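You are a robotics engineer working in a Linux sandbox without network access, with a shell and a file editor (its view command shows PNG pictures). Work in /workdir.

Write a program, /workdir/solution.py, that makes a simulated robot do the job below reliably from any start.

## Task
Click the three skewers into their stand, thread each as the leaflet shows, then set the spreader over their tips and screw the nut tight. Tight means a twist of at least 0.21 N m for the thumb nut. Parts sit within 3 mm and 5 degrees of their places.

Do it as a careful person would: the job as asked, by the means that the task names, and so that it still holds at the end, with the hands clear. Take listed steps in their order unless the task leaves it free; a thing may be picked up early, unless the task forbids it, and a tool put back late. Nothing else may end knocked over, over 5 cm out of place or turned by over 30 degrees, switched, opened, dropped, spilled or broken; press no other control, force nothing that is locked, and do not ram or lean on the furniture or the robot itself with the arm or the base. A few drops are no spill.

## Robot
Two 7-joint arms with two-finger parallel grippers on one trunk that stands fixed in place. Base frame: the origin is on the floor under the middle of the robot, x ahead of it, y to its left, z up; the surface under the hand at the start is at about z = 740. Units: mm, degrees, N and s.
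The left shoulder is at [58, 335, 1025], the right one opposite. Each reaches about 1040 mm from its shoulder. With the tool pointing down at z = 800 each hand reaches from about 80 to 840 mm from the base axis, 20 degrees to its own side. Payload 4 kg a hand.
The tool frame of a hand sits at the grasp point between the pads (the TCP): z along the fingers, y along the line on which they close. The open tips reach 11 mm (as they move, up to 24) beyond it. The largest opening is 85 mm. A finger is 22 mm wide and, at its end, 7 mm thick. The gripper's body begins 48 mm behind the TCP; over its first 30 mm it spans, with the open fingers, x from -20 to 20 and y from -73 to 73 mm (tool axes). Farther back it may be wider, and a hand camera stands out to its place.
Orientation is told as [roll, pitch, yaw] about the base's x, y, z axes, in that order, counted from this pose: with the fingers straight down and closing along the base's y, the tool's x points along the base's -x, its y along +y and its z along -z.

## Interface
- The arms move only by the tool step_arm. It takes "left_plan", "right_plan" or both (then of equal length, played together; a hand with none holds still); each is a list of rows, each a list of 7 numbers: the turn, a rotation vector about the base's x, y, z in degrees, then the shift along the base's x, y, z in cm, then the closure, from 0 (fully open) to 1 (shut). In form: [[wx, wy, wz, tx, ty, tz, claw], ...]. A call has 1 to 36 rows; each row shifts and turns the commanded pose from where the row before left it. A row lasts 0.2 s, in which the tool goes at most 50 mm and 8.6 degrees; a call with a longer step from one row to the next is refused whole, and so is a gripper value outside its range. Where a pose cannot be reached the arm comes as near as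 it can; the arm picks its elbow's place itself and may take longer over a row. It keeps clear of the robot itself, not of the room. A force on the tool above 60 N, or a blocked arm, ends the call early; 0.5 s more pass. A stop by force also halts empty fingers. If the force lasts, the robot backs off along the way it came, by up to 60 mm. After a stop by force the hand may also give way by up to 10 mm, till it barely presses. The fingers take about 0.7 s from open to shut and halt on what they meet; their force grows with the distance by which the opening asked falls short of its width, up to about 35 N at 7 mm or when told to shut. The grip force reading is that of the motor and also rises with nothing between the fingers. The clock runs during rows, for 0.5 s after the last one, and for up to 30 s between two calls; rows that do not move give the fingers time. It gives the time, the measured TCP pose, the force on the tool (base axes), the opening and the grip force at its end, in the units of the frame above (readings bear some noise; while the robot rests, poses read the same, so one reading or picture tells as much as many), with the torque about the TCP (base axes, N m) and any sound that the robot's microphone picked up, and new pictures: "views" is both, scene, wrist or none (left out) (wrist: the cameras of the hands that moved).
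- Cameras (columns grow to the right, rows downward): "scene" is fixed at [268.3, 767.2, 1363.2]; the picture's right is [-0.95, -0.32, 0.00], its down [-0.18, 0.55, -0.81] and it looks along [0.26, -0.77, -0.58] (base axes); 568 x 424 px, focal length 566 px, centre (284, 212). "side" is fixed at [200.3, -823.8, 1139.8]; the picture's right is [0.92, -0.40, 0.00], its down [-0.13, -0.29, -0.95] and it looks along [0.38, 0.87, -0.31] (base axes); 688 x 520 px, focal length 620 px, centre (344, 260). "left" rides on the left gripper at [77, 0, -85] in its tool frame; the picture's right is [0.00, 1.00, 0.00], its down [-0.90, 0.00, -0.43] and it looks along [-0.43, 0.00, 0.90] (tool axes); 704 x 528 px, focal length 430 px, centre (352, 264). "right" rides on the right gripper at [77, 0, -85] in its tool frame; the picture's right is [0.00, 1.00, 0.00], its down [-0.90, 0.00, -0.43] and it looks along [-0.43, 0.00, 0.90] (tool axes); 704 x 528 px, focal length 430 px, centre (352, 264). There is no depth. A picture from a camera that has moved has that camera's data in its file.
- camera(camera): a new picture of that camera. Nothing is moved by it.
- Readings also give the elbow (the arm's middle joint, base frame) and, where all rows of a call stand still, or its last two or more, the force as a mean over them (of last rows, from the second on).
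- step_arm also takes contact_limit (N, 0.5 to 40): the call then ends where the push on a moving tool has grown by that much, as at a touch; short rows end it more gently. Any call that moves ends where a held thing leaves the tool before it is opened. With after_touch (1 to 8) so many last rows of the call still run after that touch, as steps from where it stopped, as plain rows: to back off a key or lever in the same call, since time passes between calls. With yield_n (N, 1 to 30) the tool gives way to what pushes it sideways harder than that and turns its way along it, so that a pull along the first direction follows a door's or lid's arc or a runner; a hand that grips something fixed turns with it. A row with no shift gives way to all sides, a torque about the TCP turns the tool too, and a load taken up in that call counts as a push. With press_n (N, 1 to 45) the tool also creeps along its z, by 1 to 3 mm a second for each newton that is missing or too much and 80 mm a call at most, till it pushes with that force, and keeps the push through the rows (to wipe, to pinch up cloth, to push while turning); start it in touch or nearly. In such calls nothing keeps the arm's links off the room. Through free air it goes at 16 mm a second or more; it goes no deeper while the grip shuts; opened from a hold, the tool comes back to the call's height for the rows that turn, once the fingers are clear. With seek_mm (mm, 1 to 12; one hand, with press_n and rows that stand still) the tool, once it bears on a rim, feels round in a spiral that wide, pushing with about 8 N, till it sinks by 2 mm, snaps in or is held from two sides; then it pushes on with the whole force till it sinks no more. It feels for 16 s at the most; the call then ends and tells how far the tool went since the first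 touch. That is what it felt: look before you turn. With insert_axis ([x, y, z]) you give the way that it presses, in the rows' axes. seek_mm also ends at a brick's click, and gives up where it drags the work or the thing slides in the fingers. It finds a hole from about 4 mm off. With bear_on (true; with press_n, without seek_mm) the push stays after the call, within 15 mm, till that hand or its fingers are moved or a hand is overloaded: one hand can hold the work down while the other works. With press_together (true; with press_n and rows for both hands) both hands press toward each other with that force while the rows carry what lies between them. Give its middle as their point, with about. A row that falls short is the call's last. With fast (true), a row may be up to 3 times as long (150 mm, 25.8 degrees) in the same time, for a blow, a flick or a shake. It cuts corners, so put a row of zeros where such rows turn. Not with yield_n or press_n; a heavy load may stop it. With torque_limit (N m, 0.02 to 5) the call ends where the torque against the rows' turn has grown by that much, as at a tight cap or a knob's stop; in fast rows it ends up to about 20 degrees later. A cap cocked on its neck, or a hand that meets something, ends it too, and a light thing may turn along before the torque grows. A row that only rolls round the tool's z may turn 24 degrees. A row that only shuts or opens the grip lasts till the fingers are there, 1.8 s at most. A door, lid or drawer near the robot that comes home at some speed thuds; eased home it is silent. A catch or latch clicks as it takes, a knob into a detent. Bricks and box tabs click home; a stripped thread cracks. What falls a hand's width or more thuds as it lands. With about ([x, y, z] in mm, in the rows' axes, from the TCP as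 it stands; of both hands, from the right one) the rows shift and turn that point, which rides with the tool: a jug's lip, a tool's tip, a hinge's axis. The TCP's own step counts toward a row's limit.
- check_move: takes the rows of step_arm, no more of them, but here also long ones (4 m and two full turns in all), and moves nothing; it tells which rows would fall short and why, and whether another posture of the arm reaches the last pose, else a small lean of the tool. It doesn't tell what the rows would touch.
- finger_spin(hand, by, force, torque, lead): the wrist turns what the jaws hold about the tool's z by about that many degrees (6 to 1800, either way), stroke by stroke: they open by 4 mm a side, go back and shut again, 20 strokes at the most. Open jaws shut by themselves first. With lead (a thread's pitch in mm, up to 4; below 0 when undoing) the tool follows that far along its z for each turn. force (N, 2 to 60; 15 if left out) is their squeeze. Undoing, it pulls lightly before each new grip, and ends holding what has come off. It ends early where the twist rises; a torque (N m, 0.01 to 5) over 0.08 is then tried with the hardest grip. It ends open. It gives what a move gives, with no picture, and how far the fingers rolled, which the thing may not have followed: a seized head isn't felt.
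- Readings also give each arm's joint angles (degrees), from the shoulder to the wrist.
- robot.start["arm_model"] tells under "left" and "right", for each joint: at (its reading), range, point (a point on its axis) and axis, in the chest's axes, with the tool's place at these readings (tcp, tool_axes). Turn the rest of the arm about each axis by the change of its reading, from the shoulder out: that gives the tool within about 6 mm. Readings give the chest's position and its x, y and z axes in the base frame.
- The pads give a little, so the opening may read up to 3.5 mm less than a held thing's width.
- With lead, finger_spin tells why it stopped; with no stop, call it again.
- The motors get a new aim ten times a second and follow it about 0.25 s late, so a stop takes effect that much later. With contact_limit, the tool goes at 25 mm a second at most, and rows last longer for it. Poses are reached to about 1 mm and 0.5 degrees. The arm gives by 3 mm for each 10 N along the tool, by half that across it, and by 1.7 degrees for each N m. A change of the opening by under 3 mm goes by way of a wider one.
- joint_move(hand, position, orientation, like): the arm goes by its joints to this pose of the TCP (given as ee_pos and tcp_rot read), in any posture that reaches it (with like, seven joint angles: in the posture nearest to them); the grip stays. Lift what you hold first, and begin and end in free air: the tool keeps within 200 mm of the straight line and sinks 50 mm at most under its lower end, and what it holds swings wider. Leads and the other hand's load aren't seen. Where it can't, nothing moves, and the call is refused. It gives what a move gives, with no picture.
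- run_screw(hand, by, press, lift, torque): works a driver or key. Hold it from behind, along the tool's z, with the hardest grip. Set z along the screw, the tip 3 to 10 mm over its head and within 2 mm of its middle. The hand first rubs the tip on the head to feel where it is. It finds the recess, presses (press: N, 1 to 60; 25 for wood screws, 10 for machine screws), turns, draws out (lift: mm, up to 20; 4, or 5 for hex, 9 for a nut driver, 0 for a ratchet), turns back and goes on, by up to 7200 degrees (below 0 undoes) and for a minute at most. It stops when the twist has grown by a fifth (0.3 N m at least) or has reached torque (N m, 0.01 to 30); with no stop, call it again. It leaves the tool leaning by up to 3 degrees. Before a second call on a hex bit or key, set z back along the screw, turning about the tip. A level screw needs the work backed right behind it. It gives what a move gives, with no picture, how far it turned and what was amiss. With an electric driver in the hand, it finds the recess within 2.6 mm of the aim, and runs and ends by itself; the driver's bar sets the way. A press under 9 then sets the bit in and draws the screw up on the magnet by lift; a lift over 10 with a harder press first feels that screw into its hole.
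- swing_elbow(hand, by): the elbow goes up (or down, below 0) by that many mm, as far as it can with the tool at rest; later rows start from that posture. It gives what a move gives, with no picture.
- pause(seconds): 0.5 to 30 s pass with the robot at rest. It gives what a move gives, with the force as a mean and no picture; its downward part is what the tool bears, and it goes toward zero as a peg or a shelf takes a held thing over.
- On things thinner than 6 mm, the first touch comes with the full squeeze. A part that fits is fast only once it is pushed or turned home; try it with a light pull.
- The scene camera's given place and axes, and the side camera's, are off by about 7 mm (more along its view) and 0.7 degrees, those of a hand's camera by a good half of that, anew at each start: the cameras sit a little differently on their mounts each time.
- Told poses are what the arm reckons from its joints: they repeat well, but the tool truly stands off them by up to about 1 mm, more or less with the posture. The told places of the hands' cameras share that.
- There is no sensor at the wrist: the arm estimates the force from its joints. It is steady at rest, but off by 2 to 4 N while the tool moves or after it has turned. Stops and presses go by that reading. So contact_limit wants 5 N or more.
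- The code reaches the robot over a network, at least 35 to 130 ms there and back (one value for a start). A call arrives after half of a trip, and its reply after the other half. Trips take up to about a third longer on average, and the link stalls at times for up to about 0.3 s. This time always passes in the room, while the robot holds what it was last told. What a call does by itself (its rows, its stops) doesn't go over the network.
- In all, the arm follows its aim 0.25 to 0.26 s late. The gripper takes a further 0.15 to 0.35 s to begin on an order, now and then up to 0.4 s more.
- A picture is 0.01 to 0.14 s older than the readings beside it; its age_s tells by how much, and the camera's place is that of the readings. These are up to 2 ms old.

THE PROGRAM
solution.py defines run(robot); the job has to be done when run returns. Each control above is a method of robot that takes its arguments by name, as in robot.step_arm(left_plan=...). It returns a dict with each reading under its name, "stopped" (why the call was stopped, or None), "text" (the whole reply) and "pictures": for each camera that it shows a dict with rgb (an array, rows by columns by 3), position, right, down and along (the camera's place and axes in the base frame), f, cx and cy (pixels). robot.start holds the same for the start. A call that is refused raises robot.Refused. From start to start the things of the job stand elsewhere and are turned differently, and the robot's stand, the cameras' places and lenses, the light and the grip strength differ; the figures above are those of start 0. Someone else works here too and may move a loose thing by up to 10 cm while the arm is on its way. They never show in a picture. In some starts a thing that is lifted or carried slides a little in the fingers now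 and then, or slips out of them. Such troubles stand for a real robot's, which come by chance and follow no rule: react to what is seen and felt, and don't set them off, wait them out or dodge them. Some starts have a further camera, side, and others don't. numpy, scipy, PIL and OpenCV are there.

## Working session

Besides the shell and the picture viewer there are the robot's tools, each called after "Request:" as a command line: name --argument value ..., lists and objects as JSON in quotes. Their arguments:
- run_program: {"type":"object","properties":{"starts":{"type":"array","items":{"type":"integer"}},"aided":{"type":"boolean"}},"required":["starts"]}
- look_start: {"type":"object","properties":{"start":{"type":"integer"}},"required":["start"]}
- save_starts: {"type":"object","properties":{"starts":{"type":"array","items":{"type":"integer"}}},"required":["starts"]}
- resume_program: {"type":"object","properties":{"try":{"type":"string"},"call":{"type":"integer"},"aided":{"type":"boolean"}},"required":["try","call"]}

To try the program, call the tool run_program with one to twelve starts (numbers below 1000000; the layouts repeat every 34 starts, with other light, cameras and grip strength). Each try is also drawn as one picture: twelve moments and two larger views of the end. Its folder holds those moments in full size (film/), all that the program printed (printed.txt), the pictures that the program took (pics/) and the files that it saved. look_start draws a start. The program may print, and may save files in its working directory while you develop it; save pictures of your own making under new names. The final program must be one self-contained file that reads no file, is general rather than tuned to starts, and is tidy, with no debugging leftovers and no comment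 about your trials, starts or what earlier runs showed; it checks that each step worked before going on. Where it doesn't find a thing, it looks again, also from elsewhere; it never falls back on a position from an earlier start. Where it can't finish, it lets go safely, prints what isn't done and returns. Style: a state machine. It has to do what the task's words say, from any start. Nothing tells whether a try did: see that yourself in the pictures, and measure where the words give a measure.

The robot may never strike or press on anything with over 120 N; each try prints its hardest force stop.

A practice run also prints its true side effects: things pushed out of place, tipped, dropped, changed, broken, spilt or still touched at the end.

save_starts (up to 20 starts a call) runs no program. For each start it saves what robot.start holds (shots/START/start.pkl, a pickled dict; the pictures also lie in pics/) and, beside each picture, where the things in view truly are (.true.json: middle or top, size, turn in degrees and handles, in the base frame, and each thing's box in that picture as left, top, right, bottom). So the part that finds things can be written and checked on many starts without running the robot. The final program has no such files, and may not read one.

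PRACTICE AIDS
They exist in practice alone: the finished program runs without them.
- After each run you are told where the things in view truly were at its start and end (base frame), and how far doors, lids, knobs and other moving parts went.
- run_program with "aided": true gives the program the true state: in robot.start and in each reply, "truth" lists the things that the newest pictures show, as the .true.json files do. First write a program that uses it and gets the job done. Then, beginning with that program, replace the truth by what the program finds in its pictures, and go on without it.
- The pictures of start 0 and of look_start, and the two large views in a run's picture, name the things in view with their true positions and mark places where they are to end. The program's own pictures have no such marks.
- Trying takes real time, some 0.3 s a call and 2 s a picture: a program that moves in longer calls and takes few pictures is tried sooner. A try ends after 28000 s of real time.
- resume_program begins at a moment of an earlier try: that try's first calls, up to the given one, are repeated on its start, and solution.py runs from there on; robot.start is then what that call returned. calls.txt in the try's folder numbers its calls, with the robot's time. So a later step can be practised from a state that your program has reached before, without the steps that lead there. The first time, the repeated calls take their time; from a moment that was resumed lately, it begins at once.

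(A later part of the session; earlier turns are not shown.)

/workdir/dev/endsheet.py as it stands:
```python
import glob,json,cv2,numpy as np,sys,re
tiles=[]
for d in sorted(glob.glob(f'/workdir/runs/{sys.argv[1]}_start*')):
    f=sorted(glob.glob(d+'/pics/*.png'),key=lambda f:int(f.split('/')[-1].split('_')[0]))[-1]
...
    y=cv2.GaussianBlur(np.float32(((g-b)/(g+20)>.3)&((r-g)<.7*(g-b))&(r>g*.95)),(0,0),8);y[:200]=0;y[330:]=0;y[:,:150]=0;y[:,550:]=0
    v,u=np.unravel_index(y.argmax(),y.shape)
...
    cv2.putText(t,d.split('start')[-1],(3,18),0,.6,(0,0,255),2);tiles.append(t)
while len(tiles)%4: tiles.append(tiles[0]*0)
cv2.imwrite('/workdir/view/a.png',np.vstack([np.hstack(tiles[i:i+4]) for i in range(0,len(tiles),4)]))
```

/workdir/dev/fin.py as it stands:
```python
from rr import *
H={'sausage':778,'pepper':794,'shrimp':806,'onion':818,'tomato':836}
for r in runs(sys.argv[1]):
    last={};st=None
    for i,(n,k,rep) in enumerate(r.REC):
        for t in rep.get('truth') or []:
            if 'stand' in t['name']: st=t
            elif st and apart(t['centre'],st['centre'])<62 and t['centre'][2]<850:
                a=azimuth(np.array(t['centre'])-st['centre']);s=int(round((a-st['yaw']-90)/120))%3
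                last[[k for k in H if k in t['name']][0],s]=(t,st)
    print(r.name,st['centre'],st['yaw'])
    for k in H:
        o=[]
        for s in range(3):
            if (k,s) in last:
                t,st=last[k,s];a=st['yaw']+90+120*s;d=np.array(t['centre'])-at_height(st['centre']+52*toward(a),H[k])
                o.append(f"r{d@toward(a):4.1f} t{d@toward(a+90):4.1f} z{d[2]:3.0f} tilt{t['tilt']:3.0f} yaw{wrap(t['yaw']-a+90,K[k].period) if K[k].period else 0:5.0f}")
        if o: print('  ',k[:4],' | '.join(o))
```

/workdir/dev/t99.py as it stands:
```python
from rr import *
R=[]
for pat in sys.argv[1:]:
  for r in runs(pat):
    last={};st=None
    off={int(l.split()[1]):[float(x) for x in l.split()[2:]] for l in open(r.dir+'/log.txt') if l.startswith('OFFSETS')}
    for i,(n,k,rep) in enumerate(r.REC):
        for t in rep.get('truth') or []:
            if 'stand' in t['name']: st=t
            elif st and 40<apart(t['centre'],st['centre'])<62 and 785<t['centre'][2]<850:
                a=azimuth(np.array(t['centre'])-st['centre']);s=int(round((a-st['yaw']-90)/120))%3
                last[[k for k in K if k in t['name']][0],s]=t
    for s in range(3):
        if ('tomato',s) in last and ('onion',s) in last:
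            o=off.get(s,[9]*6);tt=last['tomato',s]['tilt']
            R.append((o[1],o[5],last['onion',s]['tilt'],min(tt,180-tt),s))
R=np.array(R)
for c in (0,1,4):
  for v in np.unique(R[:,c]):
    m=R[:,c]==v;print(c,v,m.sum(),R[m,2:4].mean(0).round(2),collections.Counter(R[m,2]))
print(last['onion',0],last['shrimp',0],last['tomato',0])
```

Request:
run_program --starts '[436,437,438,439,440,441,442,443,444,445,446,447]'

```text
start 436: the program ran to its end; ended at 1069 s after 377 calls; force stops 0; side effects: none; picture: runs/023_start436/film.png
truly, at the start (base frame, mm): skewer stand middle [545.0, 2.0, 817.0], turned -1.0 degrees; sausage round middle [402.0, 2.0, 750.0], turned 173.0 degrees; sausage round middle [626.0, 150.0, 756.0], turned -53.0 degrees; sausage round middle [531.0, 212.0, 756.0], turned -61.0 degrees; green pepper square middle [417.0, -59.0, 745.0], turned -133.0 degrees; green pepper square middle [337.0, 244.0, 745.0], turned 149.0 degrees; green pepper square middle [408.0, 134.0, 745.0], turned 69.0 degrees; curled shrimp middle [495.0, -267.0, 747.0], turned -92.0 degrees; curled shrimp middle [562.0, -190.0, 753.0], turned 112.0 degrees; curled shrimp middle [417.0, -145.0, 747.0], turned 157.0 degrees; red onion square middle [567.0, -132.0, 752.0], turned -55.0 degrees; red onion square middle [505.0, -165.0, 752.0], turned -10.0 degrees; red onion square middle [564.0, -311.0, 746.0], turned -138.0 degrees; cherry tomato middle [524.0, 150.0, 758.0], turned 21.0 degrees; cherry tomato middle [731.0, -310.0, 752.0], turned -36.0 degrees; cherry tomato middle [647.0, -286.0, 752.0], turned 75.0 degrees
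truly, at the end (base frame, mm): skewer stand middle [545.0, 2.0, 817.0], turned -1.0 degrees; sausage round middle [499.0, -22.0, 778.0], turned -133.0 degrees; sausage round middle [588.0, -24.0, 778.0], turned -55.0 degrees; sausage round middle [545.0, 55.0, 778.0], turned -85.0 degrees; green pepper square middle [588.0, -24.0, 794.0], turned -122.0 degrees; green pepper square middle [499.0, -24.0, 794.0], turned -150.0 degrees; green pepper square middle [546.0, 54.0, 794.0], turned -3.0 degrees; curled shrimp middle [591.0, -26.0, 806.0], turned -120.0 degrees; curled shrimp middle [497.0, -23.0, 806.0], turned 119.0 degrees; curled shrimp middle [547.0, 56.0, 806.0], turned 0.0 degrees; red onion square middle [590.0, -25.0, 818.0], turned -123.0 degrees; red onion square middle [546.0, 55.0, 818.0], turned 89.0 degrees; red onion square middle [499.0, -23.0, 818.0], turned -150.0 degrees; cherry tomato middle [500.0, -23.0, 836.0], turned 47.0 degrees; cherry tomato middle [546.0, 54.0, 836.0], turned 5.0 degrees; cherry tomato middle [590.0, -24.0, 836.0], turned 73.0 degrees
The skewers are threaded, the spreader is on and the nut is tight.

start 437: the program ran to its end; ended at 1396 s after 466 calls; force stops 0; side effects: none; picture: runs/023_start437/film.png
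truly, at the start (base frame, mm): skewer stand middle [639.0, 49.0, 817.0], turned -90.0 degrees; sausage round middle [489.0, 89.0, 750.0], turned 15.0 degrees; sausage round middle [431.0, 120.0, 750.0], turned 107.0 degrees; sausage round middle [455.0, 316.0, 750.0], turned -88.0 degrees; green pepper square middle [558.0, 192.0, 751.0], turned -90.0 degrees; green pepper square middle [613.0, 266.0, 751.0], turned 175.0 degrees; green pepper square middle [688.0, 187.0, 751.0], turned -120.0 degrees; curled shrimp middle [717.0, -227.0, 747.0], turned -85.0 degrees; curled shrimp middle [471.0, 30.0, 747.0], turned 89.0 degrees; curled shrimp middle [805.0, -123.0, 753.0], turned -123.0 degrees; red onion square middle [508.0, -231.0, 746.0], turned 70.0 degrees; red onion square middle [485.0, -70.0, 746.0], turned -142.0 degrees; red onion square middle [775.0, -203.0, 746.0], turned -26.0 degrees; cherry tomato middle [566.0, -161.0, 758.0], turned 14.0 degrees; cherry tomato middle [511.0, -177.0, 752.0], turned -178.0 degrees; cherry tomato middle [806.0, -262.0, 752.0], turned 62.0 degrees
truly, at the end (base frame, mm): skewer stand middle [667.0, 61.0, 817.0], turned -90.0 degrees; sausage round middle [719.0, 60.0, 778.0], turned -11.0 degrees; sausage round middle [641.0, 105.0, 778.0], turned 82.0 degrees; sausage round middle [640.0, 16.0, 778.0], turned -33.0 degrees; green pepper square middle [641.0, 105.0, 794.0], turned -152.0 degrees; green pepper square middle [640.0, 15.0, 794.0], turned -119.0 degrees; green pepper square middle [719.0, 61.0, 794.0], turned -94.0 degrees; curled shrimp middle [640.0, 108.0, 806.0], turned 30.0 degrees; curled shrimp middle [721.0, 61.0, 806.0], turned -89.0 degrees; curled shrimp middle [639.0, 15.0, 806.0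], turned 148.0 degrees; red onion square middle [641.0, 106.0, 818.0], turned 120.0 degrees; red onion square middle [719.0, 60.0, 818.0], turned -92.0 degrees; red onion square middle [640.0, 15.0, 818.0], turned -28.0 degrees; cherry tomato middle [641.0, 105.0, 836.0], turned 28.0 degrees; cherry tomato middle [641.0, 16.0, 836.0], turned -70.0 degrees; cherry tomato middle [719.0, 61.0, 836.0], turned 84.0 degrees
Setback: the fingers did not get hold of the shrimp.
Setback: the fingers did not get hold of the shrimp.
The skewers are threaded, the spreader is on and the nut is tight.

start 438: the program ran to its end; ended at 1164 s after 402 calls; force stops 0; side effects: none; picture: runs/023_start438/film.png
truly, at the start (base frame, mm): skewer stand middle [631.0, 0.0, 817.0], turned -90.0 degrees; sausage round middle [521.0, 217.0, 755.0], turned -23.0 degrees; sausage round middle [507.0, 152.0, 750.0], turned -62.0 degrees; sausage round middle [587.0, 221.0, 756.0], turned -150.0 degrees; green pepper square middle [551.0, -120.0, 751.0], turned -63.0 degrees; green pepper square middle [677.0, 196.0, 751.0], turned -90.0 degrees; green pepper square middle [677.0, 134.0, 751.0], turned -81.0 degrees; curled shrimp middle [392.0, -81.0, 747.0], turned 79.0 degrees; curled shrimp middle [442.0, 28.0, 747.0], turned -100.0 degrees; curled shrimp middle [593.0, -177.0, 753.0], turned 168.0 degrees; red onion square middle [567.0, -297.0, 746.0], turned -127.0 degrees; red onion square middle [794.0, -185.0, 752.0], turned 161.0 degrees; red onion square middle [718.0, -201.0, 752.0], turned 86.0 degrees; cherry tomato middle [502.0, 22.0, 752.0], turned 84.0 degrees; cherry tomato middle [814.0, -275.0, 752.0], turned 70.0 degrees; cherry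 tomato middle [534.0, -220.0, 758.0], turned 36.0 degrees
truly, at the end (base frame, mm): skewer stand middle [631.0, 0.0, 817.0], turned -90.0 degrees; sausage round middle [604.0, -45.0, 778.0], turned -7.0 degrees; sausage round middle [682.0, -1.0, 778.0], turned -105.0 degrees; sausage round middle [604.0, 44.0, 778.0], turned -145.0 degrees; green pepper square middle [604.0, -46.0, 794.0], turned 61.0 degrees; green pepper square middle [605.0, 46.0, 794.0], turned -152.0 degrees; green pepper square middle [683.0, 0.0, 794.0], turned -91.0 degrees; curled shrimp middle [605.0, 49.0, 806.0], turned 31.0 degrees; curled shrimp middle [685.0, -1.0, 806.0], turned -90.0 degrees; curled shrimp middle [602.0, -47.0, 806.0], turned 150.0 degrees; red onion square middle [605.0, 46.0, 818.0], turned 27.0 degrees; red onion square middle [604.0, -45.0, 818.0], turned -118.0 degrees; red onion square middle [684.0, 0.0, 818.0], turned 88.0 degrees; cherry tomato middle [683.0, 1.0, 836.0], turned 9.0 degrees; cherry tomato middle [605.0, 45.0, 836.0], turned 70.0 degrees; cherry tomato middle [605.0, -45.0, 836.0], turned 39.0 degrees
Setback: the sausage left the fingers.
Setback: the shrimp is not where it was seen.
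The skewers are threaded, the spreader is on and the nut is tight.

start 439: the program ran to its end; ended at 1167 s after 402 calls; force stops 0; side effects: none; picture: runs/023_start439/film.png
truly, at the start (base frame, mm): skewer stand middle [631.0, 50.0, 817.0], turned -90.0 degrees; sausage round middle [551.0, 285.0, 756.0], turned -95.0 degrees; sausage round middle [478.0, 335.0, 750.0], turned -70.0 degrees; sausage round middle [509.0, 167.0, 755.0], turned -106.0 degrees; green pepper square middle [439.0, 185.0, 745.0], turned 122.0 degrees; green pepper square middle [635.0, 271.0, 751.0], turned 10.0 degrees; green pepper square middle [602.0, 195.0, 751.0], turned 70.0 degrees; curled shrimp middle [748.0, -299.0, 747.0], turned 67.0 degrees; curled shrimp middle [443.0, 83.0, 747.0], turned -156.0 degrees; curled shrimp middle [515.0, -88.0, 750.0], turned -171.0 degrees; red onion square middle [639.0, -161.0, 752.0], turned -7.0 degrees; red onion square middle [533.0, -144.0, 752.0], turned -98.0 degrees; red onion square middle [637.0, -237.0, 746.0], turned 73.0 degrees; cherry tomato middle [555.0, -228.0, 752.0], turned 149.0 degrees; cherry tomato middle [805.0, -131.0, 758.0], turned -105.0 degrees; cherry tomato middle [689.0, -123.0, 758.0], turned -170.0 degrees
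truly, at the end (base frame, mm): skewer stand middle [631.0, 50.0, 817.0], turned -90.0 degrees; sausage round middle [605.0, 4.0, 778.0], turned -109.0 degrees; sausage round middle [605.0, 95.0, 778.0], turned -66.0 degrees; sausage round middle [684.0, 48.0, 778.0], turned -90.0 degrees; green pepper square middle [605.0, 94.0, 794.0], turned 29.0 degrees; green pepper square middle [606.0, 5.0, 794.0], turned -31.0 degrees; green pepper square middle [684.0, 50.0, 794.0], turned 89.0 degrees; curled shrimp middle [605.0, 97.0, 806.0], turned 31.0 degrees; curled shrimp middle [685.0, 50.0, 806.0], turned -89.0 degrees; curled shrimp middle [604.0, 4.0, 806.0], turned 151.0 degrees; red onion square middle [605.0, 96.0, 818.0], turned -60.0 degrees; red onion square middle [684.0, 49.0, 818.0], turned -2.0 degrees; red onion square middle [604.0, 5.0, 818.0], turned 149.0 degrees; cherry tomato middle [605.0, 94.0, 836.0], turned 180.0 degrees; cherry tomato middle [606.0, 5.0, 836.0], turned -74.0 degrees; cherry tomato middle [683.0, 50.0, 836.0], turned 160.0 degrees
Setback: the shrimp left the fingers.
The skewers are threaded, the spreader is on and the nut is tight.

start 440: the program ran to its end; ended at 1079 s after 363 calls; force stops 0; side effects: none; picture: runs/023_start440/film.png
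truly, at the start (base frame, mm): skewer stand middle [585.0, 96.0, 817.0], turned -90.0 degrees; sausage round middle [506.0, 322.0, 755.0], turned 113.0 degrees; sausage round middle [385.0, 306.0, 750.0], turned -11.0 degrees; sausage round middle [386.0, 122.0, 750.0], turned -104.0 degrees; green pepper square middle [521.0, 238.0, 751.0], turned 172.0 degrees; green pepper square middle [612.0, 295.0, 751.0], turned -87.0 degrees; green pepper square middle [615.0, 233.0, 751.0], turned -78.0 degrees; curled shrimp middle [507.0, -215.0, 747.0], turned -177.0 degrees; curled shrimp middle [370.0, -97.0, 747.0], turned -129.0 degrees; curled shrimp middle [447.0, 49.0, 747.0], turned -81.0 degrees; red onion square middle [425.0, 178.0, 746.0], turned 83.0 degrees; red onion square middle [366.0, -16.0, 746.0], turned -2.0 degrees; red onion square middle [564.0, -95.0, 752.0], turned -169.0 degrees; cherry tomato middle [507.0, -40.0, 758.0], turned 31.0 degrees; cherry tomato middle [648.0, -196.0, 752.0], turned -101.0 degrees; cherry tomato middle [669.0, -146.0, 754.0], turned 0.0 degrees
truly, at the end (base frame, mm): skewer stand middle [585.0, 96.0, 817.0], turned -90.0 degrees; sausage round middle [558.0, 51.0, 778.0], turned 46.0 degrees; sausage round middle [558.0, 140.0, 778.0], turned -6.0 degrees; sausage round middle [638.0, 95.0, 778.0], turned -102.0 degrees; green pepper square middle [558.0, 51.0, 794.0], turned -120.0 degrees; green pepper square middle [558.0, 140.0, 794.0], turned -153.0 degrees; green pepper square middle [637.0, 95.0, 794.0], turned -90.0 degrees; curled shrimp middle [556.0, 48.0, 806.0], turned 149.0 degrees; curled shrimp middle [559.0, 142.0, 806.0], turned 33.0 degrees; curled shrimp middle [639.0, 96.0, 806.0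], turned -87.0 degrees; red onion square middle [559.0, 141.0, 818.0], turned 27.0 degrees; red onion square middle [558.0, 50.0, 818.0], turned 61.0 degrees; red onion square middle [638.0, 95.0, 818.0], turned -91.0 degrees; cherry tomato middle [637.0, 96.0, 836.0], turned 73.0 degrees; cherry tomato middle [559.0, 140.0, 836.0], turned 46.0 degrees; cherry tomato middle [559.0, 51.0, 836.0], turned 128.0 degrees
The skewers are threaded, the spreader is on and the nut is tight.

start 441: the program ran to its end; ended at 1107 s after 380 calls; force stops 0; side effects: none; picture: runs/023_start441/film.png
truly, at the start (base frame, mm): skewer stand middle [581.0, 0.0, 817.0], turned -90.0 degrees; sausage round middle [635.0, 175.0, 756.0], turned 46.0 degrees; sausage round middle [421.0, -32.0, 750.0], turned 110.0 degrees; sausage round middle [396.0, 72.0, 750.0], turned -36.0 degrees; green pepper square middle [572.0, 190.0, 751.0], turned -89.0 degrees; green pepper square middle [431.0, 234.0, 745.0], turned -3.0 degrees; green pepper square middle [313.0, 55.0, 745.0], turned 39.0 degrees; curled shrimp middle [617.0, -134.0, 753.0], turned 69.0 degrees; curled shrimp middle [509.0, -294.0, 747.0], turned -96.0 degrees; curled shrimp middle [420.0, -102.0, 747.0], turned -167.0 degrees; red onion square middle [422.0, -217.0, 746.0], turned -25.0 degrees; red onion square middle [813.0, -298.0, 746.0], turned 160.0 degrees; red onion square middle [529.0, 117.0, 752.0], turned -77.0 degrees; cherry tomato middle [504.0, -186.0, 758.0], turned -9.0 degrees; cherry tomato middle [674.0, -246.0, 754.0], turned -2.0 degrees; cherry tomato middle [671.0, -298.0, 752.0], turned 173.0 degrees
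truly, at the end (base frame, mm): skewer stand middle [581.0, 0.0, 817.0], turned -90.0 degrees; sausage round middle [554.0, 45.0, 778.0], turned 32.0 degrees; sausage round middle [633.0, 0.0, 778.0], turned 61.0 degrees; sausage round middle [556.0, -45.0, 778.0], turned -147.0 degrees; green pepper square middle [633.0, 0.0, 794.0], turned -89.0 degrees; green pepper square middle [555.0, 46.0, 794.0], turned -61.0 degrees; green pepper square middle [554.0, -46.0, 794.0], turned 60.0 degrees; curled shrimp middle [555.0, 48.0, 806.0], turned 30.0 degrees; curled shrimp middle [635.0, -1.0, 806.0], turned -91.0 degrees; curled shrimp middle [552.0, -47.0, 806.0], turned 149.0 degrees; red onion square middle [634.0, -1.0, 818.0], turned -92.0 degrees; red onion square middle [555.0, 46.0, 818.0], turned -60.0 degrees; red onion square middle [555.0, -46.0, 818.0], turned -121.0 degrees; cherry tomato middle [556.0, -45.0, 836.0], turned -9.0 degrees; cherry tomato middle [632.0, 0.0, 836.0], turned 114.0 degrees; cherry tomato middle [554.0, 45.0, 836.0], turned -140.0 degrees
Setback: the sausage is not where it was seen.
The skewers are threaded, the spreader is on and the nut is tight.

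start 442: the program ran to its end; ended at 1025 s after 356 calls; force stops 0; side effects: none; picture: runs/023_start442/film.png
truly, at the start (base frame, mm): skewer stand middle [581.0, 50.0, 817.0], turned -90.0 degrees; sausage round middle [362.0, 175.0, 750.0], turned 7.0 degrees; sausage round middle [429.0, -69.0, 750.0], turned -59.0 degrees; sausage round middle [504.0, 235.0, 756.0], turned -27.0 degrees; green pepper square middle [443.0, 122.0, 745.0], turned -179.0 degrees; green pepper square middle [621.0, 192.0, 751.0], turned 79.0 degrees; green pepper square middle [400.0, 285.0, 745.0], turned 18.0 degrees; curled shrimp middle [313.0, -33.0, 747.0], turned -19.0 degrees; curled shrimp middle [613.0, -137.0, 753.0], turned -61.0 degrees; curled shrimp middle [427.0, 52.0, 747.0], turned 80.0 degrees; red onion square middle [817.0, -274.0, 746.0], turned 115.0 degrees; red onion square middle [487.0, -213.0, 746.0], turned 22.0 degrees; red onion square middle [511.0, -69.0, 752.0], turned 30.0 degrees; cherry tomato middle [715.0, -137.0, 758.0], turned 69.0 degrees; cherry tomato middle [397.0, -134.0, 752.0], turned 64.0 degrees; cherry tomato middle [699.0, -71.0, 758.0], turned -81.0 degrees
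truly, at the end (base frame, mm): skewer stand middle [581.0, 50.0, 817.0], turned -90.0 degrees; sausage round middle [555.0, 95.0, 778.0], turned -1.0 degrees; sausage round middle [554.0, 6.0, 778.0], turned -79.0 degrees; sausage round middle [633.0, 51.0, 778.0], turned 4.0 degrees; green pepper square middle [555.0, 4.0, 794.0], turned 149.0 degrees; green pepper square middle [632.0, 50.0, 794.0], turned 90.0 degrees; green pepper square middle [555.0, 94.0, 794.0], turned -60.0 degrees; curled shrimp middle [552.0, 4.0, 806.0], turned 152.0 degrees; curled shrimp middle [635.0, 50.0, 806.0], turned -89.0 degrees; curled shrimp middle [555.0, 98.0, 806.0], turned 30.0 degrees; red onion square middle [556.0, 95.0, 818.0], turned -151.0 degrees; red onion square middle [554.0, 5.0, 818.0], turned 61.0 degrees; red onion square middle [634.0, 50.0, 818.0], turned 88.0 degrees; cherry tomato middle [555.0, 5.0, 836.0], turned 86.0 degrees; cherry tomato middle [555.0, 95.0, 836.0], turned 108.0 degrees; cherry tomato middle [632.0, 50.0, 836.0], turned -129.0 degrees
The skewers are threaded, the spreader is on and the nut is tight.

start 443: the program ran to its end; ended at 1064 s after 357 calls; force stops 0; side effects: none; picture: runs/023_start443/film.png
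truly, at the start (base frame, mm): skewer stand middle [631.0, 50.0, 817.0], turned -90.0 degrees; sausage round middle [613.0, 185.0, 756.0], turned -173.0 degrees; sausage round middle [589.0, 277.0, 755.0], turned 119.0 degrees; sausage round middle [467.0, 209.0, 750.0], turned 177.0 degrees; green pepper square middle [454.0, 75.0, 745.0], turned 99.0 degrees; green pepper square middle [487.0, 325.0, 745.0], turned -70.0 degrees; green pepper square middle [677.0, 184.0, 751.0], turned -81.0 degrees; curled shrimp middle [582.0, -219.0, 747.0], turned 29.0 degrees; curled shrimp middle [649.0, -235.0, 747.0], turned 66.0 degrees; curled shrimp middle [554.0, -97.0, 753.0], turned -92.0 degrees; red onion square middle [792.0, -269.0, 746.0], turned -35.0 degrees; red onion square middle [505.0, -277.0, 746.0], turned -107.0 degrees; red onion square middle [464.0, -145.0, 746.0], turned 166.0 degrees; cherry tomato middle [720.0, -208.0, 752.0], turned -177.0 degrees; cherry tomato middle [455.0, 5.0, 752.0], turned 143.0 degrees; cherry tomato middle [630.0, -70.0, 758.0], turned 52.0 degrees
truly, at the end (base frame, mm): skewer stand middle [631.0, 50.0, 817.0], turned -90.0 degrees; sausage round middle [604.0, 95.0, 778.0], turned -177.0 degrees; sausage round middle [604.0, 6.0, 778.0], turned 32.0 degrees; sausage round middle [682.0, 51.0, 778.0], turned -131.0 degrees; green pepper square middle [606.0, 96.0, 794.0], turned 29.0 degrees; green pepper square middle [605.0, 5.0, 794.0], turned -31.0 degrees; green pepper square middle [683.0, 51.0, 794.0], turned -92.0 degrees; curled shrimp middle [603.0, 4.0, 806.0], turned 148.0 degrees; curled shrimp middle [605.0, 99.0, 806.0], turned 31.0 degrees; curled shrimp middle [685.0, 50.0, 806.0], turned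 -90.0 degrees; red onion square middle [604.0, 5.0, 818.0], turned 61.0 degrees; red onion square middle [605.0, 96.0, 818.0], turned -59.0 degrees; red onion square middle [684.0, 50.0, 818.0], turned -92.0 degrees; cherry tomato middle [605.0, 5.0, 836.0], turned -163.0 degrees; cherry tomato middle [605.0, 95.0, 836.0], turned 129.0 degrees; cherry tomato middle [682.0, 50.0, 836.0], turned 17.0 degrees
The skewers are threaded, the spreader is on and the nut is tight.

start 444: the program ran to its end; ended at 1024 s after 356 calls; force stops 0; side effects: none; picture: runs/023_start444/film.png
truly, at the start (base frame, mm): skewer stand middle [591.0, 102.0, 817.0], turned -88.0 degrees; sausage round middle [501.0, 329.0, 755.0], turned -21.0 degrees; sausage round middle [581.0, 293.0, 756.0], turned 168.0 degrees; sausage round middle [460.0, 84.0, 750.0], turned 4.0 degrees; green pepper square middle [635.0, 261.0, 751.0], turned 74.0 degrees; green pepper square middle [341.0, 308.0, 745.0], turned 40.0 degrees; green pepper square middle [428.0, 348.0, 745.0], turned 100.0 degrees; curled shrimp middle [417.0, 31.0, 747.0], turned -2.0 degrees; curled shrimp middle [616.0, -31.0, 753.0], turned 61.0 degrees; curled shrimp middle [765.0, -202.0, 747.0], turned 114.0 degrees; red onion square middle [603.0, -102.0, 752.0], turned -75.0 degrees; red onion square middle [615.0, -191.0, 746.0], turned 145.0 degrees; red onion square middle [488.0, -163.0, 746.0], turned -77.0 degrees; cherry tomato middle [698.0, -84.0, 758.0], turned -94.0 degrees; cherry tomato middle [521.0, -37.0, 758.0], turned 175.0 degrees; cherry tomato middle [720.0, -31.0, 758.0], turned -162.0 degrees
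truly, at the end (base frame, mm): skewer stand middle [591.0, 102.0, 817.0], turned -88.0 degrees; sausage round middle [567.0, 57.0, 778.0], turned -95.0 degrees; sausage round middle [643.0, 103.0, 778.0], turned 162.0 degrees; sausage round middle [564.0, 147.0, 778.0], turned 12.0 degrees; green pepper square middle [642.0, 104.0, 794.0], turned 91.0 degrees; green pepper square middle [565.0, 56.0, 794.0], turned -30.0 degrees; green pepper square middle [565.0, 147.0, 794.0], turned 31.0 degrees; curled shrimp middle [645.0, 103.0, 806.0], turned -93.0 degrees; curled shrimp middle [564.0, 149.0, 806.0], turned 31.0 degrees; curled shrimp middle [564.0, 54.0, 806.0], turned 152.0 degrees; red onion square middle [644.0, 103.0, 818.0], turned 3.0 degrees; red onion square middle [566.0, 56.0, 818.0], turned -118.0 degrees; red onion square middle [564.0, 148.0, 818.0], turned -59.0 degrees; cherry tomato middle [567.0, 57.0, 836.0], turned -61.0 degrees; cherry tomato middle [643.0, 104.0, 836.0], turned -137.0 degrees; cherry tomato middle [564.0, 146.0, 836.0], turned -160.0 degrees
The skewers are threaded, the spreader is on and the nut is tight.

start 445: the program ran to its end; ended at 1095 s after 370 calls; force stops 0; side effects: none; picture: runs/023_start445/film.png
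truly, at the start (base frame, mm): skewer stand middle [631.0, 100.0, 817.0], turned -90.0 degrees; sausage round middle [618.0, 243.0, 756.0], turned -67.0 degrees; sausage round middle [397.0, 168.0, 750.0], turned -164.0 degrees; sausage round middle [605.0, 298.0, 756.0], turned -2.0 degrees; green pepper square middle [478.0, 306.0, 745.0], turned 167.0 degrees; green pepper square middle [677.0, 296.0, 751.0], turned -90.0 degrees; green pepper square middle [470.0, 177.0, 745.0], turned 113.0 degrees; curled shrimp middle [400.0, -75.0, 747.0], turned 141.0 degrees; curled shrimp middle [555.0, -19.0, 753.0], turned 86.0 degrees; curled shrimp middle [430.0, 23.0, 747.0], turned -167.0 degrees; red onion square middle [679.0, -188.0, 746.0], turned 29.0 degrees; red onion square middle [765.0, -199.0, 746.0], turned 160.0 degrees; red onion square middle [553.0, -101.0, 752.0], turned -26.0 degrees; cherry tomato middle [747.0, -68.0, 758.0], turned 2.0 degrees; cherry tomato middle [471.0, -60.0, 752.0], turned 153.0 degrees; cherry tomato middle [819.0, -211.0, 752.0], turned 127.0 degrees
truly, at the end (base frame, mm): skewer stand middle [631.0, 100.0, 817.0], turned -90.0 degrees; sausage round middle [605.0, 144.0, 778.0], turned -63.0 degrees; sausage round middle [604.0, 55.0, 778.0], turned -117.0 degrees; sausage round middle [682.0, 101.0, 778.0], turned 3.0 degrees; green pepper square middle [606.0, 145.0, 794.0], turned 121.0 degrees; green pepper square middle [683.0, 99.0, 794.0], turned -91.0 degrees; green pepper square middle [606.0, 54.0, 794.0], turned -119.0 degrees; curled shrimp middle [684.0, 99.0, 806.0], turned -90.0 degrees; curled shrimp middle [603.0, 53.0, 806.0], turned 150.0 degrees; curled shrimp middle [605.0, 146.0, 806.0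], turned 30.0 degrees; red onion square middle [605.0, 146.0, 818.0], turned 29.0 degrees; red onion square middle [604.0, 54.0, 818.0], turned -119.0 degrees; red onion square middle [684.0, 99.0, 818.0], turned 89.0 degrees; cherry tomato middle [605.0, 144.0, 836.0], turned -43.0 degrees; cherry tomato middle [683.0, 101.0, 836.0], turned -133.0 degrees; cherry tomato middle [605.0, 55.0, 836.0], turned -140.0 degrees
The skewers are threaded, the spreader is on and the nut is tight.

start 446: the program ran to its end; ended at 1144 s after 381 calls; force stops 0; side effects: none; picture: runs/023_start446/film.png
truly, at the start (base frame, mm): skewer stand middle [631.0, 100.0, 817.0], turned -90.0 degrees; sausage round middle [428.0, 169.0, 750.0], turned -98.0 degrees; sausage round middle [609.0, 221.0, 756.0], turned 37.0 degrees; sausage round middle [532.0, 333.0, 754.0], turned 76.0 degrees; green pepper square middle [628.0, 315.0, 751.0], turned -112.0 degrees; green pepper square middle [685.0, 328.0, 749.0], turned 73.0 degrees; green pepper square middle [455.0, 311.0, 745.0], turned 160.0 degrees; curled shrimp middle [708.0, -62.0, 753.0], turned 22.0 degrees; curled shrimp middle [622.0, -207.0, 747.0], turned -96.0 degrees; curled shrimp middle [487.0, -123.0, 747.0], turned -82.0 degrees; red onion square middle [674.0, 225.0, 752.0], turned 152.0 degrees; red onion square middle [484.0, 50.0, 746.0], turned 63.0 degrees; red onion square middle [457.0, -27.0, 746.0], turned -147.0 degrees; cherry tomato middle [417.0, 70.0, 752.0], turned 54.0 degrees; cherry tomato middle [554.0, -96.0, 758.0], turned 125.0 degrees; cherry tomato middle [741.0, -173.0, 752.0], turned 38.0 degrees
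truly, at the end (base frame, mm): skewer stand middle [631.0, 100.0, 817.0], turned -90.0 degrees; sausage round middle [683.0, 100.0, 778.0], turned -88.0 degrees; sausage round middle [606.0, 55.0, 778.0], turned 72.0 degrees; sausage round middle [605.0, 144.0, 778.0], turned 10.0 degrees; green pepper square middle [683.0, 99.0, 794.0], turned -91.0 degrees; green pepper square middle [605.0, 55.0, 794.0], turned 59.0 degrees; green pepper square middle [606.0, 145.0, 794.0], turned 119.0 degrees; curled shrimp middle [603.0, 52.0, 806.0], turned 149.0 degrees; curled shrimp middle [604.0, 147.0, 806.0], turned 32.0 degrees; curled shrimp middle [684.0, 99.0, 806.0], turned -91.0 degrees; red onion square middle [684.0, 99.0, 818.0], turned -180.0 degrees; red onion square middle [604.0, 55.0, 818.0], turned 63.0 degrees; red onion square middle [604.0, 146.0, 818.0], turned -152.0 degrees; cherry tomato middle [605.0, 144.0, 836.0], turned 51.0 degrees; cherry tomato middle [683.0, 101.0, 836.0], turned -174.0 degrees; cherry tomato middle [606.0, 55.0, 836.0], turned 69.0 degrees
The skewers are threaded, the spreader is on and the nut is tight.

start 447: the program ran to its end; ended at 1253 s after 414 calls; force stops 0; side effects: none; picture: runs/023_start447/film.png
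truly, at the start (base frame, mm): skewer stand middle [641.0, 50.0, 817.0], turned -95.0 degrees; sausage round middle [441.0, 11.0, 750.0], turned -171.0 degrees; sausage round middle [441.0, 234.0, 750.0], turned -126.0 degrees; sausage round middle [576.0, 174.0, 756.0], turned -90.0 degrees; green pepper square middle [598.0, -144.0, 751.0], turned -16.0 degrees; green pepper square middle [677.0, 246.0, 751.0], turned -90.0 degrees; green pepper square middle [633.0, 189.0, 751.0], turned -176.0 degrees; curled shrimp middle [528.0, -108.0, 752.0], turned -132.0 degrees; curled shrimp middle [793.0, -257.0, 747.0], turned 163.0 degrees; curled shrimp middle [513.0, -43.0, 747.0], turned -98.0 degrees; red onion square middle [684.0, -127.0, 752.0], turned 51.0 degrees; red onion square middle [437.0, 79.0, 746.0], turned 154.0 degrees; red onion square middle [518.0, -214.0, 746.0], turned -157.0 degrees; cherry tomato middle [718.0, -257.0, 752.0], turned -172.0 degrees; cherry tomato middle [629.0, -241.0, 752.0], turned -131.0 degrees; cherry tomato middle [807.0, -170.0, 758.0], turned 164.0 degrees
truly, at the end (base frame, mm): skewer stand middle [670.0, 57.0, 817.0], turned -96.0 degrees; sausage round middle [647.0, 104.0, 778.0], turned -168.0 degrees; sausage round middle [639.0, 14.0, 778.0], turned -158.0 degrees; sausage round middle [722.0, 51.0, 778.0], turned -139.0 degrees; green pepper square middle [647.0, 105.0, 794.0], turned 23.0 degrees; green pepper square middle [721.0, 51.0, 794.0], turned -96.0 degrees; green pepper square middle [638.0, 14.0, 794.0], turned -123.0 degrees; curled shrimp middle [637.0, 13.0, 806.0], turned 144.0 degrees; curled shrimp middle [648.0, 106.0, 806.0], turned 22.0 degrees; curled shrimp middle [723.0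, 52.0, 806.0], turned -96.0 degrees; red onion square middle [648.0, 106.0, 818.0], turned 23.0 degrees; red onion square middle [721.0, 51.0, 818.0], turned -97.0 degrees; red onion square middle [639.0, 14.0, 818.0], turned -125.0 degrees; cherry tomato middle [721.0, 52.0, 836.0], turned 173.0 degrees; cherry tomato middle [640.0, 15.0, 836.0], turned -122.0 degrees; cherry tomato middle [648.0, 104.0, 836.0], turned 145.0 degrees
The skewers are threaded, the spreader is on and the nut is tight.
```

```bash
cd /workdir; python dev/endsheet.py 023; ls runs/023_start436; cd dev; python fin.py 023; python t99.py 023
```

```text
calls.txt
film
film.png
pics
printed.txt
solution.pyTraceback (most recent call last):
  File "/workdir/dev/t99.py", line 19, in <module>
    for v in np.unique(R[:,c]):
                       ~^^^^^
IndexError: too many indices for array: array is 1-dimensional, but 2 were indexed
```

View /workdir/view/a.png

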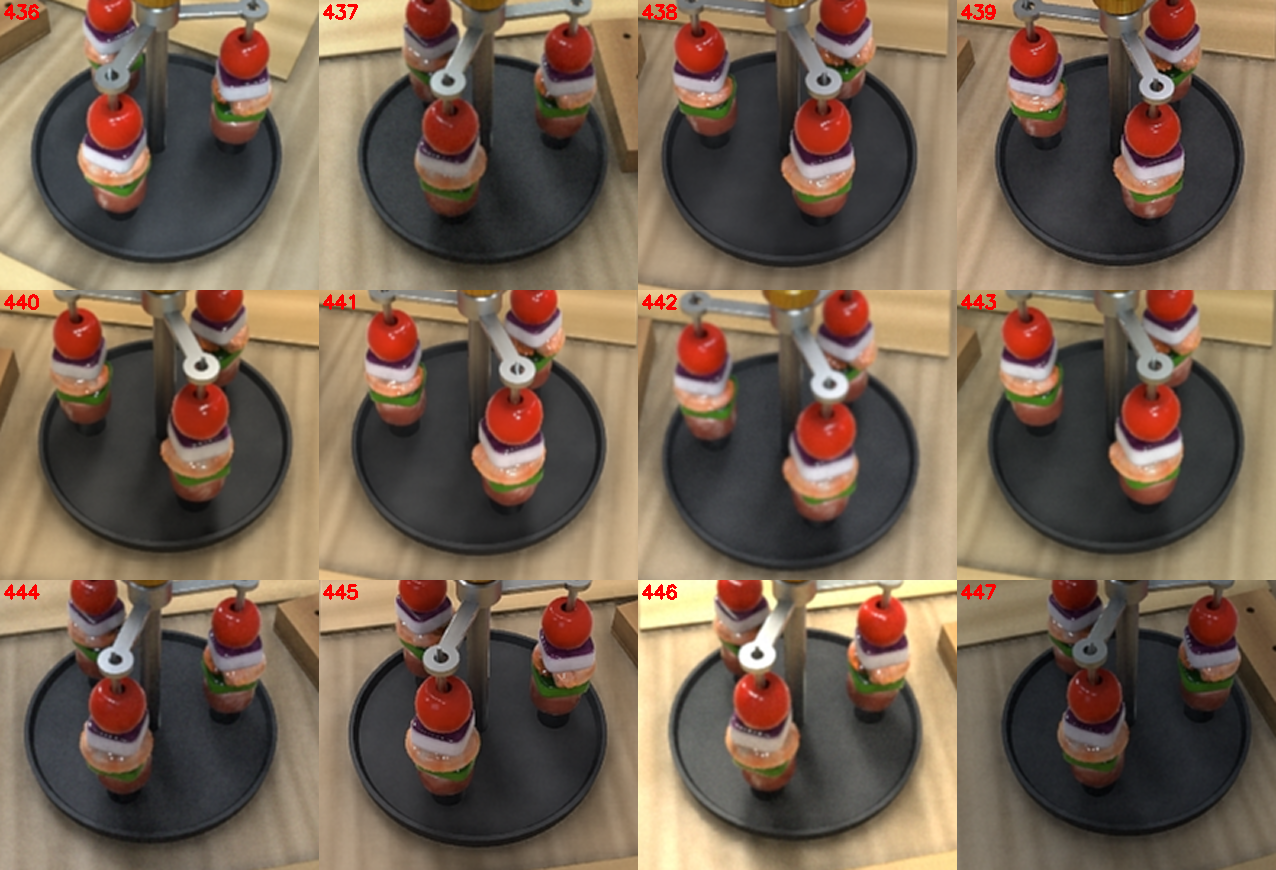

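```bash
cd /workdir; cat dev/endsheet.py; for s in 436 437 444; do grep -n "finger_spin" runs/023_start$s/calls.txt | cut -c1-400; done; tail -5 runs/023_start444/calls.txt | cut -c1-300; ls runs/023_start444/film
```

```text
import glob,json,cv2,numpy as np,sys,re
tiles=[]
for d in sorted(glob.glob(f'/workdir/runs/{sys.argv[1]}_start*')):
    f=sorted(glob.glob(d+'/pics/*.png'),key=lambda f:int(f.split('/')[-1].split('_')[0]))[-1]
    im=cv2.imread(f)[::-1,::-1].copy();b,g,r=cv2.GaussianBlur(im,(0,0),2).astype(float).transpose(2,0,1)
    y=cv2.GaussianBlur(np.float32(((g-b)/(g+20)>.3)&((r-g)<.7*(g-b))&(r>g*.95)),(0,0),8);y[:200]=0;y[330:]=0;y[:,:150]=0;y[:,550:]=0
    v,u=np.unravel_index(y.argmax(),y.shape)
    t=cv2.resize(cv2.getRectSubPix(im,(220,200),(352,300)),None,fx=1.45,fy=1.45,interpolation=cv2.INTER_CUBIC)
    cv2.putText(t,d.split('start')[-1],(3,18),0,.6,(0,0,255),2);tiles.append(t)
while len(tiles)%4: tiles.append(tiles[0]*0)
cv2.imwrite('/workdir/view/a.png',np.vstack([np.hstack(tiles[i:i+4]) for i in range(0,len(tiles),4)]))
369:369 911.9 s finger_spin
370:370 971.7 s finger_spin
371:371 1032.3 s finger_spin
372:372 1053.9 s finger_spin
458:458 1244.5 s finger_spin
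459:459 1304.2 s finger_spin
460:460 1369.1 s finger_spin
461:461 1380.9 s finger_spin
348:348 884.3 s finger_spin
349:349 956.8 s finger_spin
350:350 996.9 s finger_spin
351:351 1008.7 s finger_spin
352 1009.5 s step_arm
353 1013.6 s step_arm
354 1017.3 s step_arm
355 1018.5 s step_arm
356 1023.7 s step_arm
00_0s.png
01_23s.png
02_84s.png
03_116s.png
04_173s.png
05_217s.png
06_302s.png
07_379s.png
08_539s.png
09_668s.png
10_957s.png
11_1024s.png
```

```bash
cd /workdir; sed -e 's/(220,200),(352,300)/(180,160),(352,215)/; s/fx=1.45,fy=1.45/fx=1.8,fy=1.8/; s#view/a.png#view/b023.png#' dev/endsheet.py > dev/endsheet2.py; python dev/endsheet2.py 023
cat > dev/end023.py <<'E'
import numpy as np
D={
436:((545,2,-1),[(588,-24,-122),(499,-24,-150),(546,54,-3)],[(591,-26,-120),(497,-23,119),(547,56,0)],[(590,-25,-123),(546,55,89),(499,-23,-150)]),
437:((667,61,-90),[(641,105,-152),(640,15,-119),(719,61,-94)],[(640,108,30),(721,61,-89),(639,15,148)],[(641,106,120),(719,60,-92),(640,15,-28)]),
438:((631,0,-90),[(604,-46,61),(605,46,-152),(683,0,-91)],[(605,49,31),(685,-1,-90),(602,-47,150)],[(605,46,27),(604,-45,-118),(684,0,88)]),
439:((631,50,-90),[(605,94,29),(606,5,-31),(684,50,89)],[(605,97,31),(685,50,-89),(604,4,151)],[(605,96,-60),(684,49,-2),(604,5,149)]),
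440:((585,96,-90),[(558,51,-120),(558,140,-153),(637,95,-90)],[(556,48,149),(559,142,33),(639,96,-87)],[(559,141,27),(558,50,61),(638,95,-91)]),
441:((581,0,-90),[(633,0,-89),(555,46,-61),(554,-46,60)],[(555,48,30),(635,-1,-91),(552,-47,149)],[(634,-1,-92),(555,46,-60),(555,-46,-121)]),
442:((581,50,-90),[(555,4,149),(632,50,90),(555,94,-60)],[(552,4,152),(635,50,-89),(555,98,30)],[(556,95,-151),(554,5,61),(634,50,88)]),
443:((631,50,-90),[(606,96,29),(605,5,-31),(683,51,-92)],[(603,4,148),(605,99,31),(685,50,-90)],[(604,5,61),(605,96,-59),(684,50,-92)]),
444:((591,102,-88),[(642,104,91),(565,56,-30),(565,147,31)],[(645,103,-93),(564,149,31),(564,54,152)],[(644,103,3),(566,56,-118),(564,148,-59)]),
445:((631,100,-90),[(606,145,121),(683,99,-91),(606,54,-119)],[(684,99,-90),(603,53,150),(605,146,30)],[(605,146,29),(604,54,-119),(684,99,89)]),
446:((631,100,-90),[(683,99,-91),(605,55,59),(606,145,119)],[(603,52,149),(604,147,32),(684,99,-91)],[(684,99,-180),(604,55,63),(604,146,-152)]),
447:((670,57,-96),[(647,105,23),(721,51,-96),(638,14,-123)],[(637,13,144),(648,106,22),(723,52,-96)],[(648,106,23),(721,51,-97),(639,14,-125)])}
w=lambda a,p:(a+p/2)%p-p/2
for s,((x,y,a),*L) in D.items():
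    o=[]
    for P,per in zip(L,(90,360,90)):
        o.append([int(w(t-(a+120*round(w(np.degrees(np.arctan2(v-y,u-x))-a-90,360)/120)),per)) for u,v,t in P])
    print(s,o,max(abs(np.ravel(o))))
E
python dev/end023.py
```

```text
436 [[-1, 1, -2], [1, 0, 1], [-2, 0, 1]] 2
437 [[-2, 1, -4], [0, 1, -2], [0, -2, 2]] 4
438 [[1, -2, -1], [1, 0, 0], [-3, 2, -2]] 3
439 [[-1, -1, -1], [1, 1, 1], [0, -2, -1]] 2
440 [[0, -3, 0], [-1, 3, 3], [-3, 1, -1]] 3
441 [[1, -1, 0], [0, -1, -1], [-2, 0, -1]] 2
442 [[-1, 0, 0], [2, 1, 0], [-1, 1, -2]] 2
443 [[-1, -1, -2], [-2, 1, 0], [1, 1, -2]] 2
444 [[-1, -2, -1], [-5, -1, 0], [1, 0, -1]] 5
445 [[1, -1, 1], [0, 0, 0], [-1, 1, -1]] 1
446 [[-1, -1, -1], [-1, 2, -1], [0, 3, -2]] 3
447 [[-1, 0, 3], [0, -2, 0], [-1, -1, 1]] 3
```

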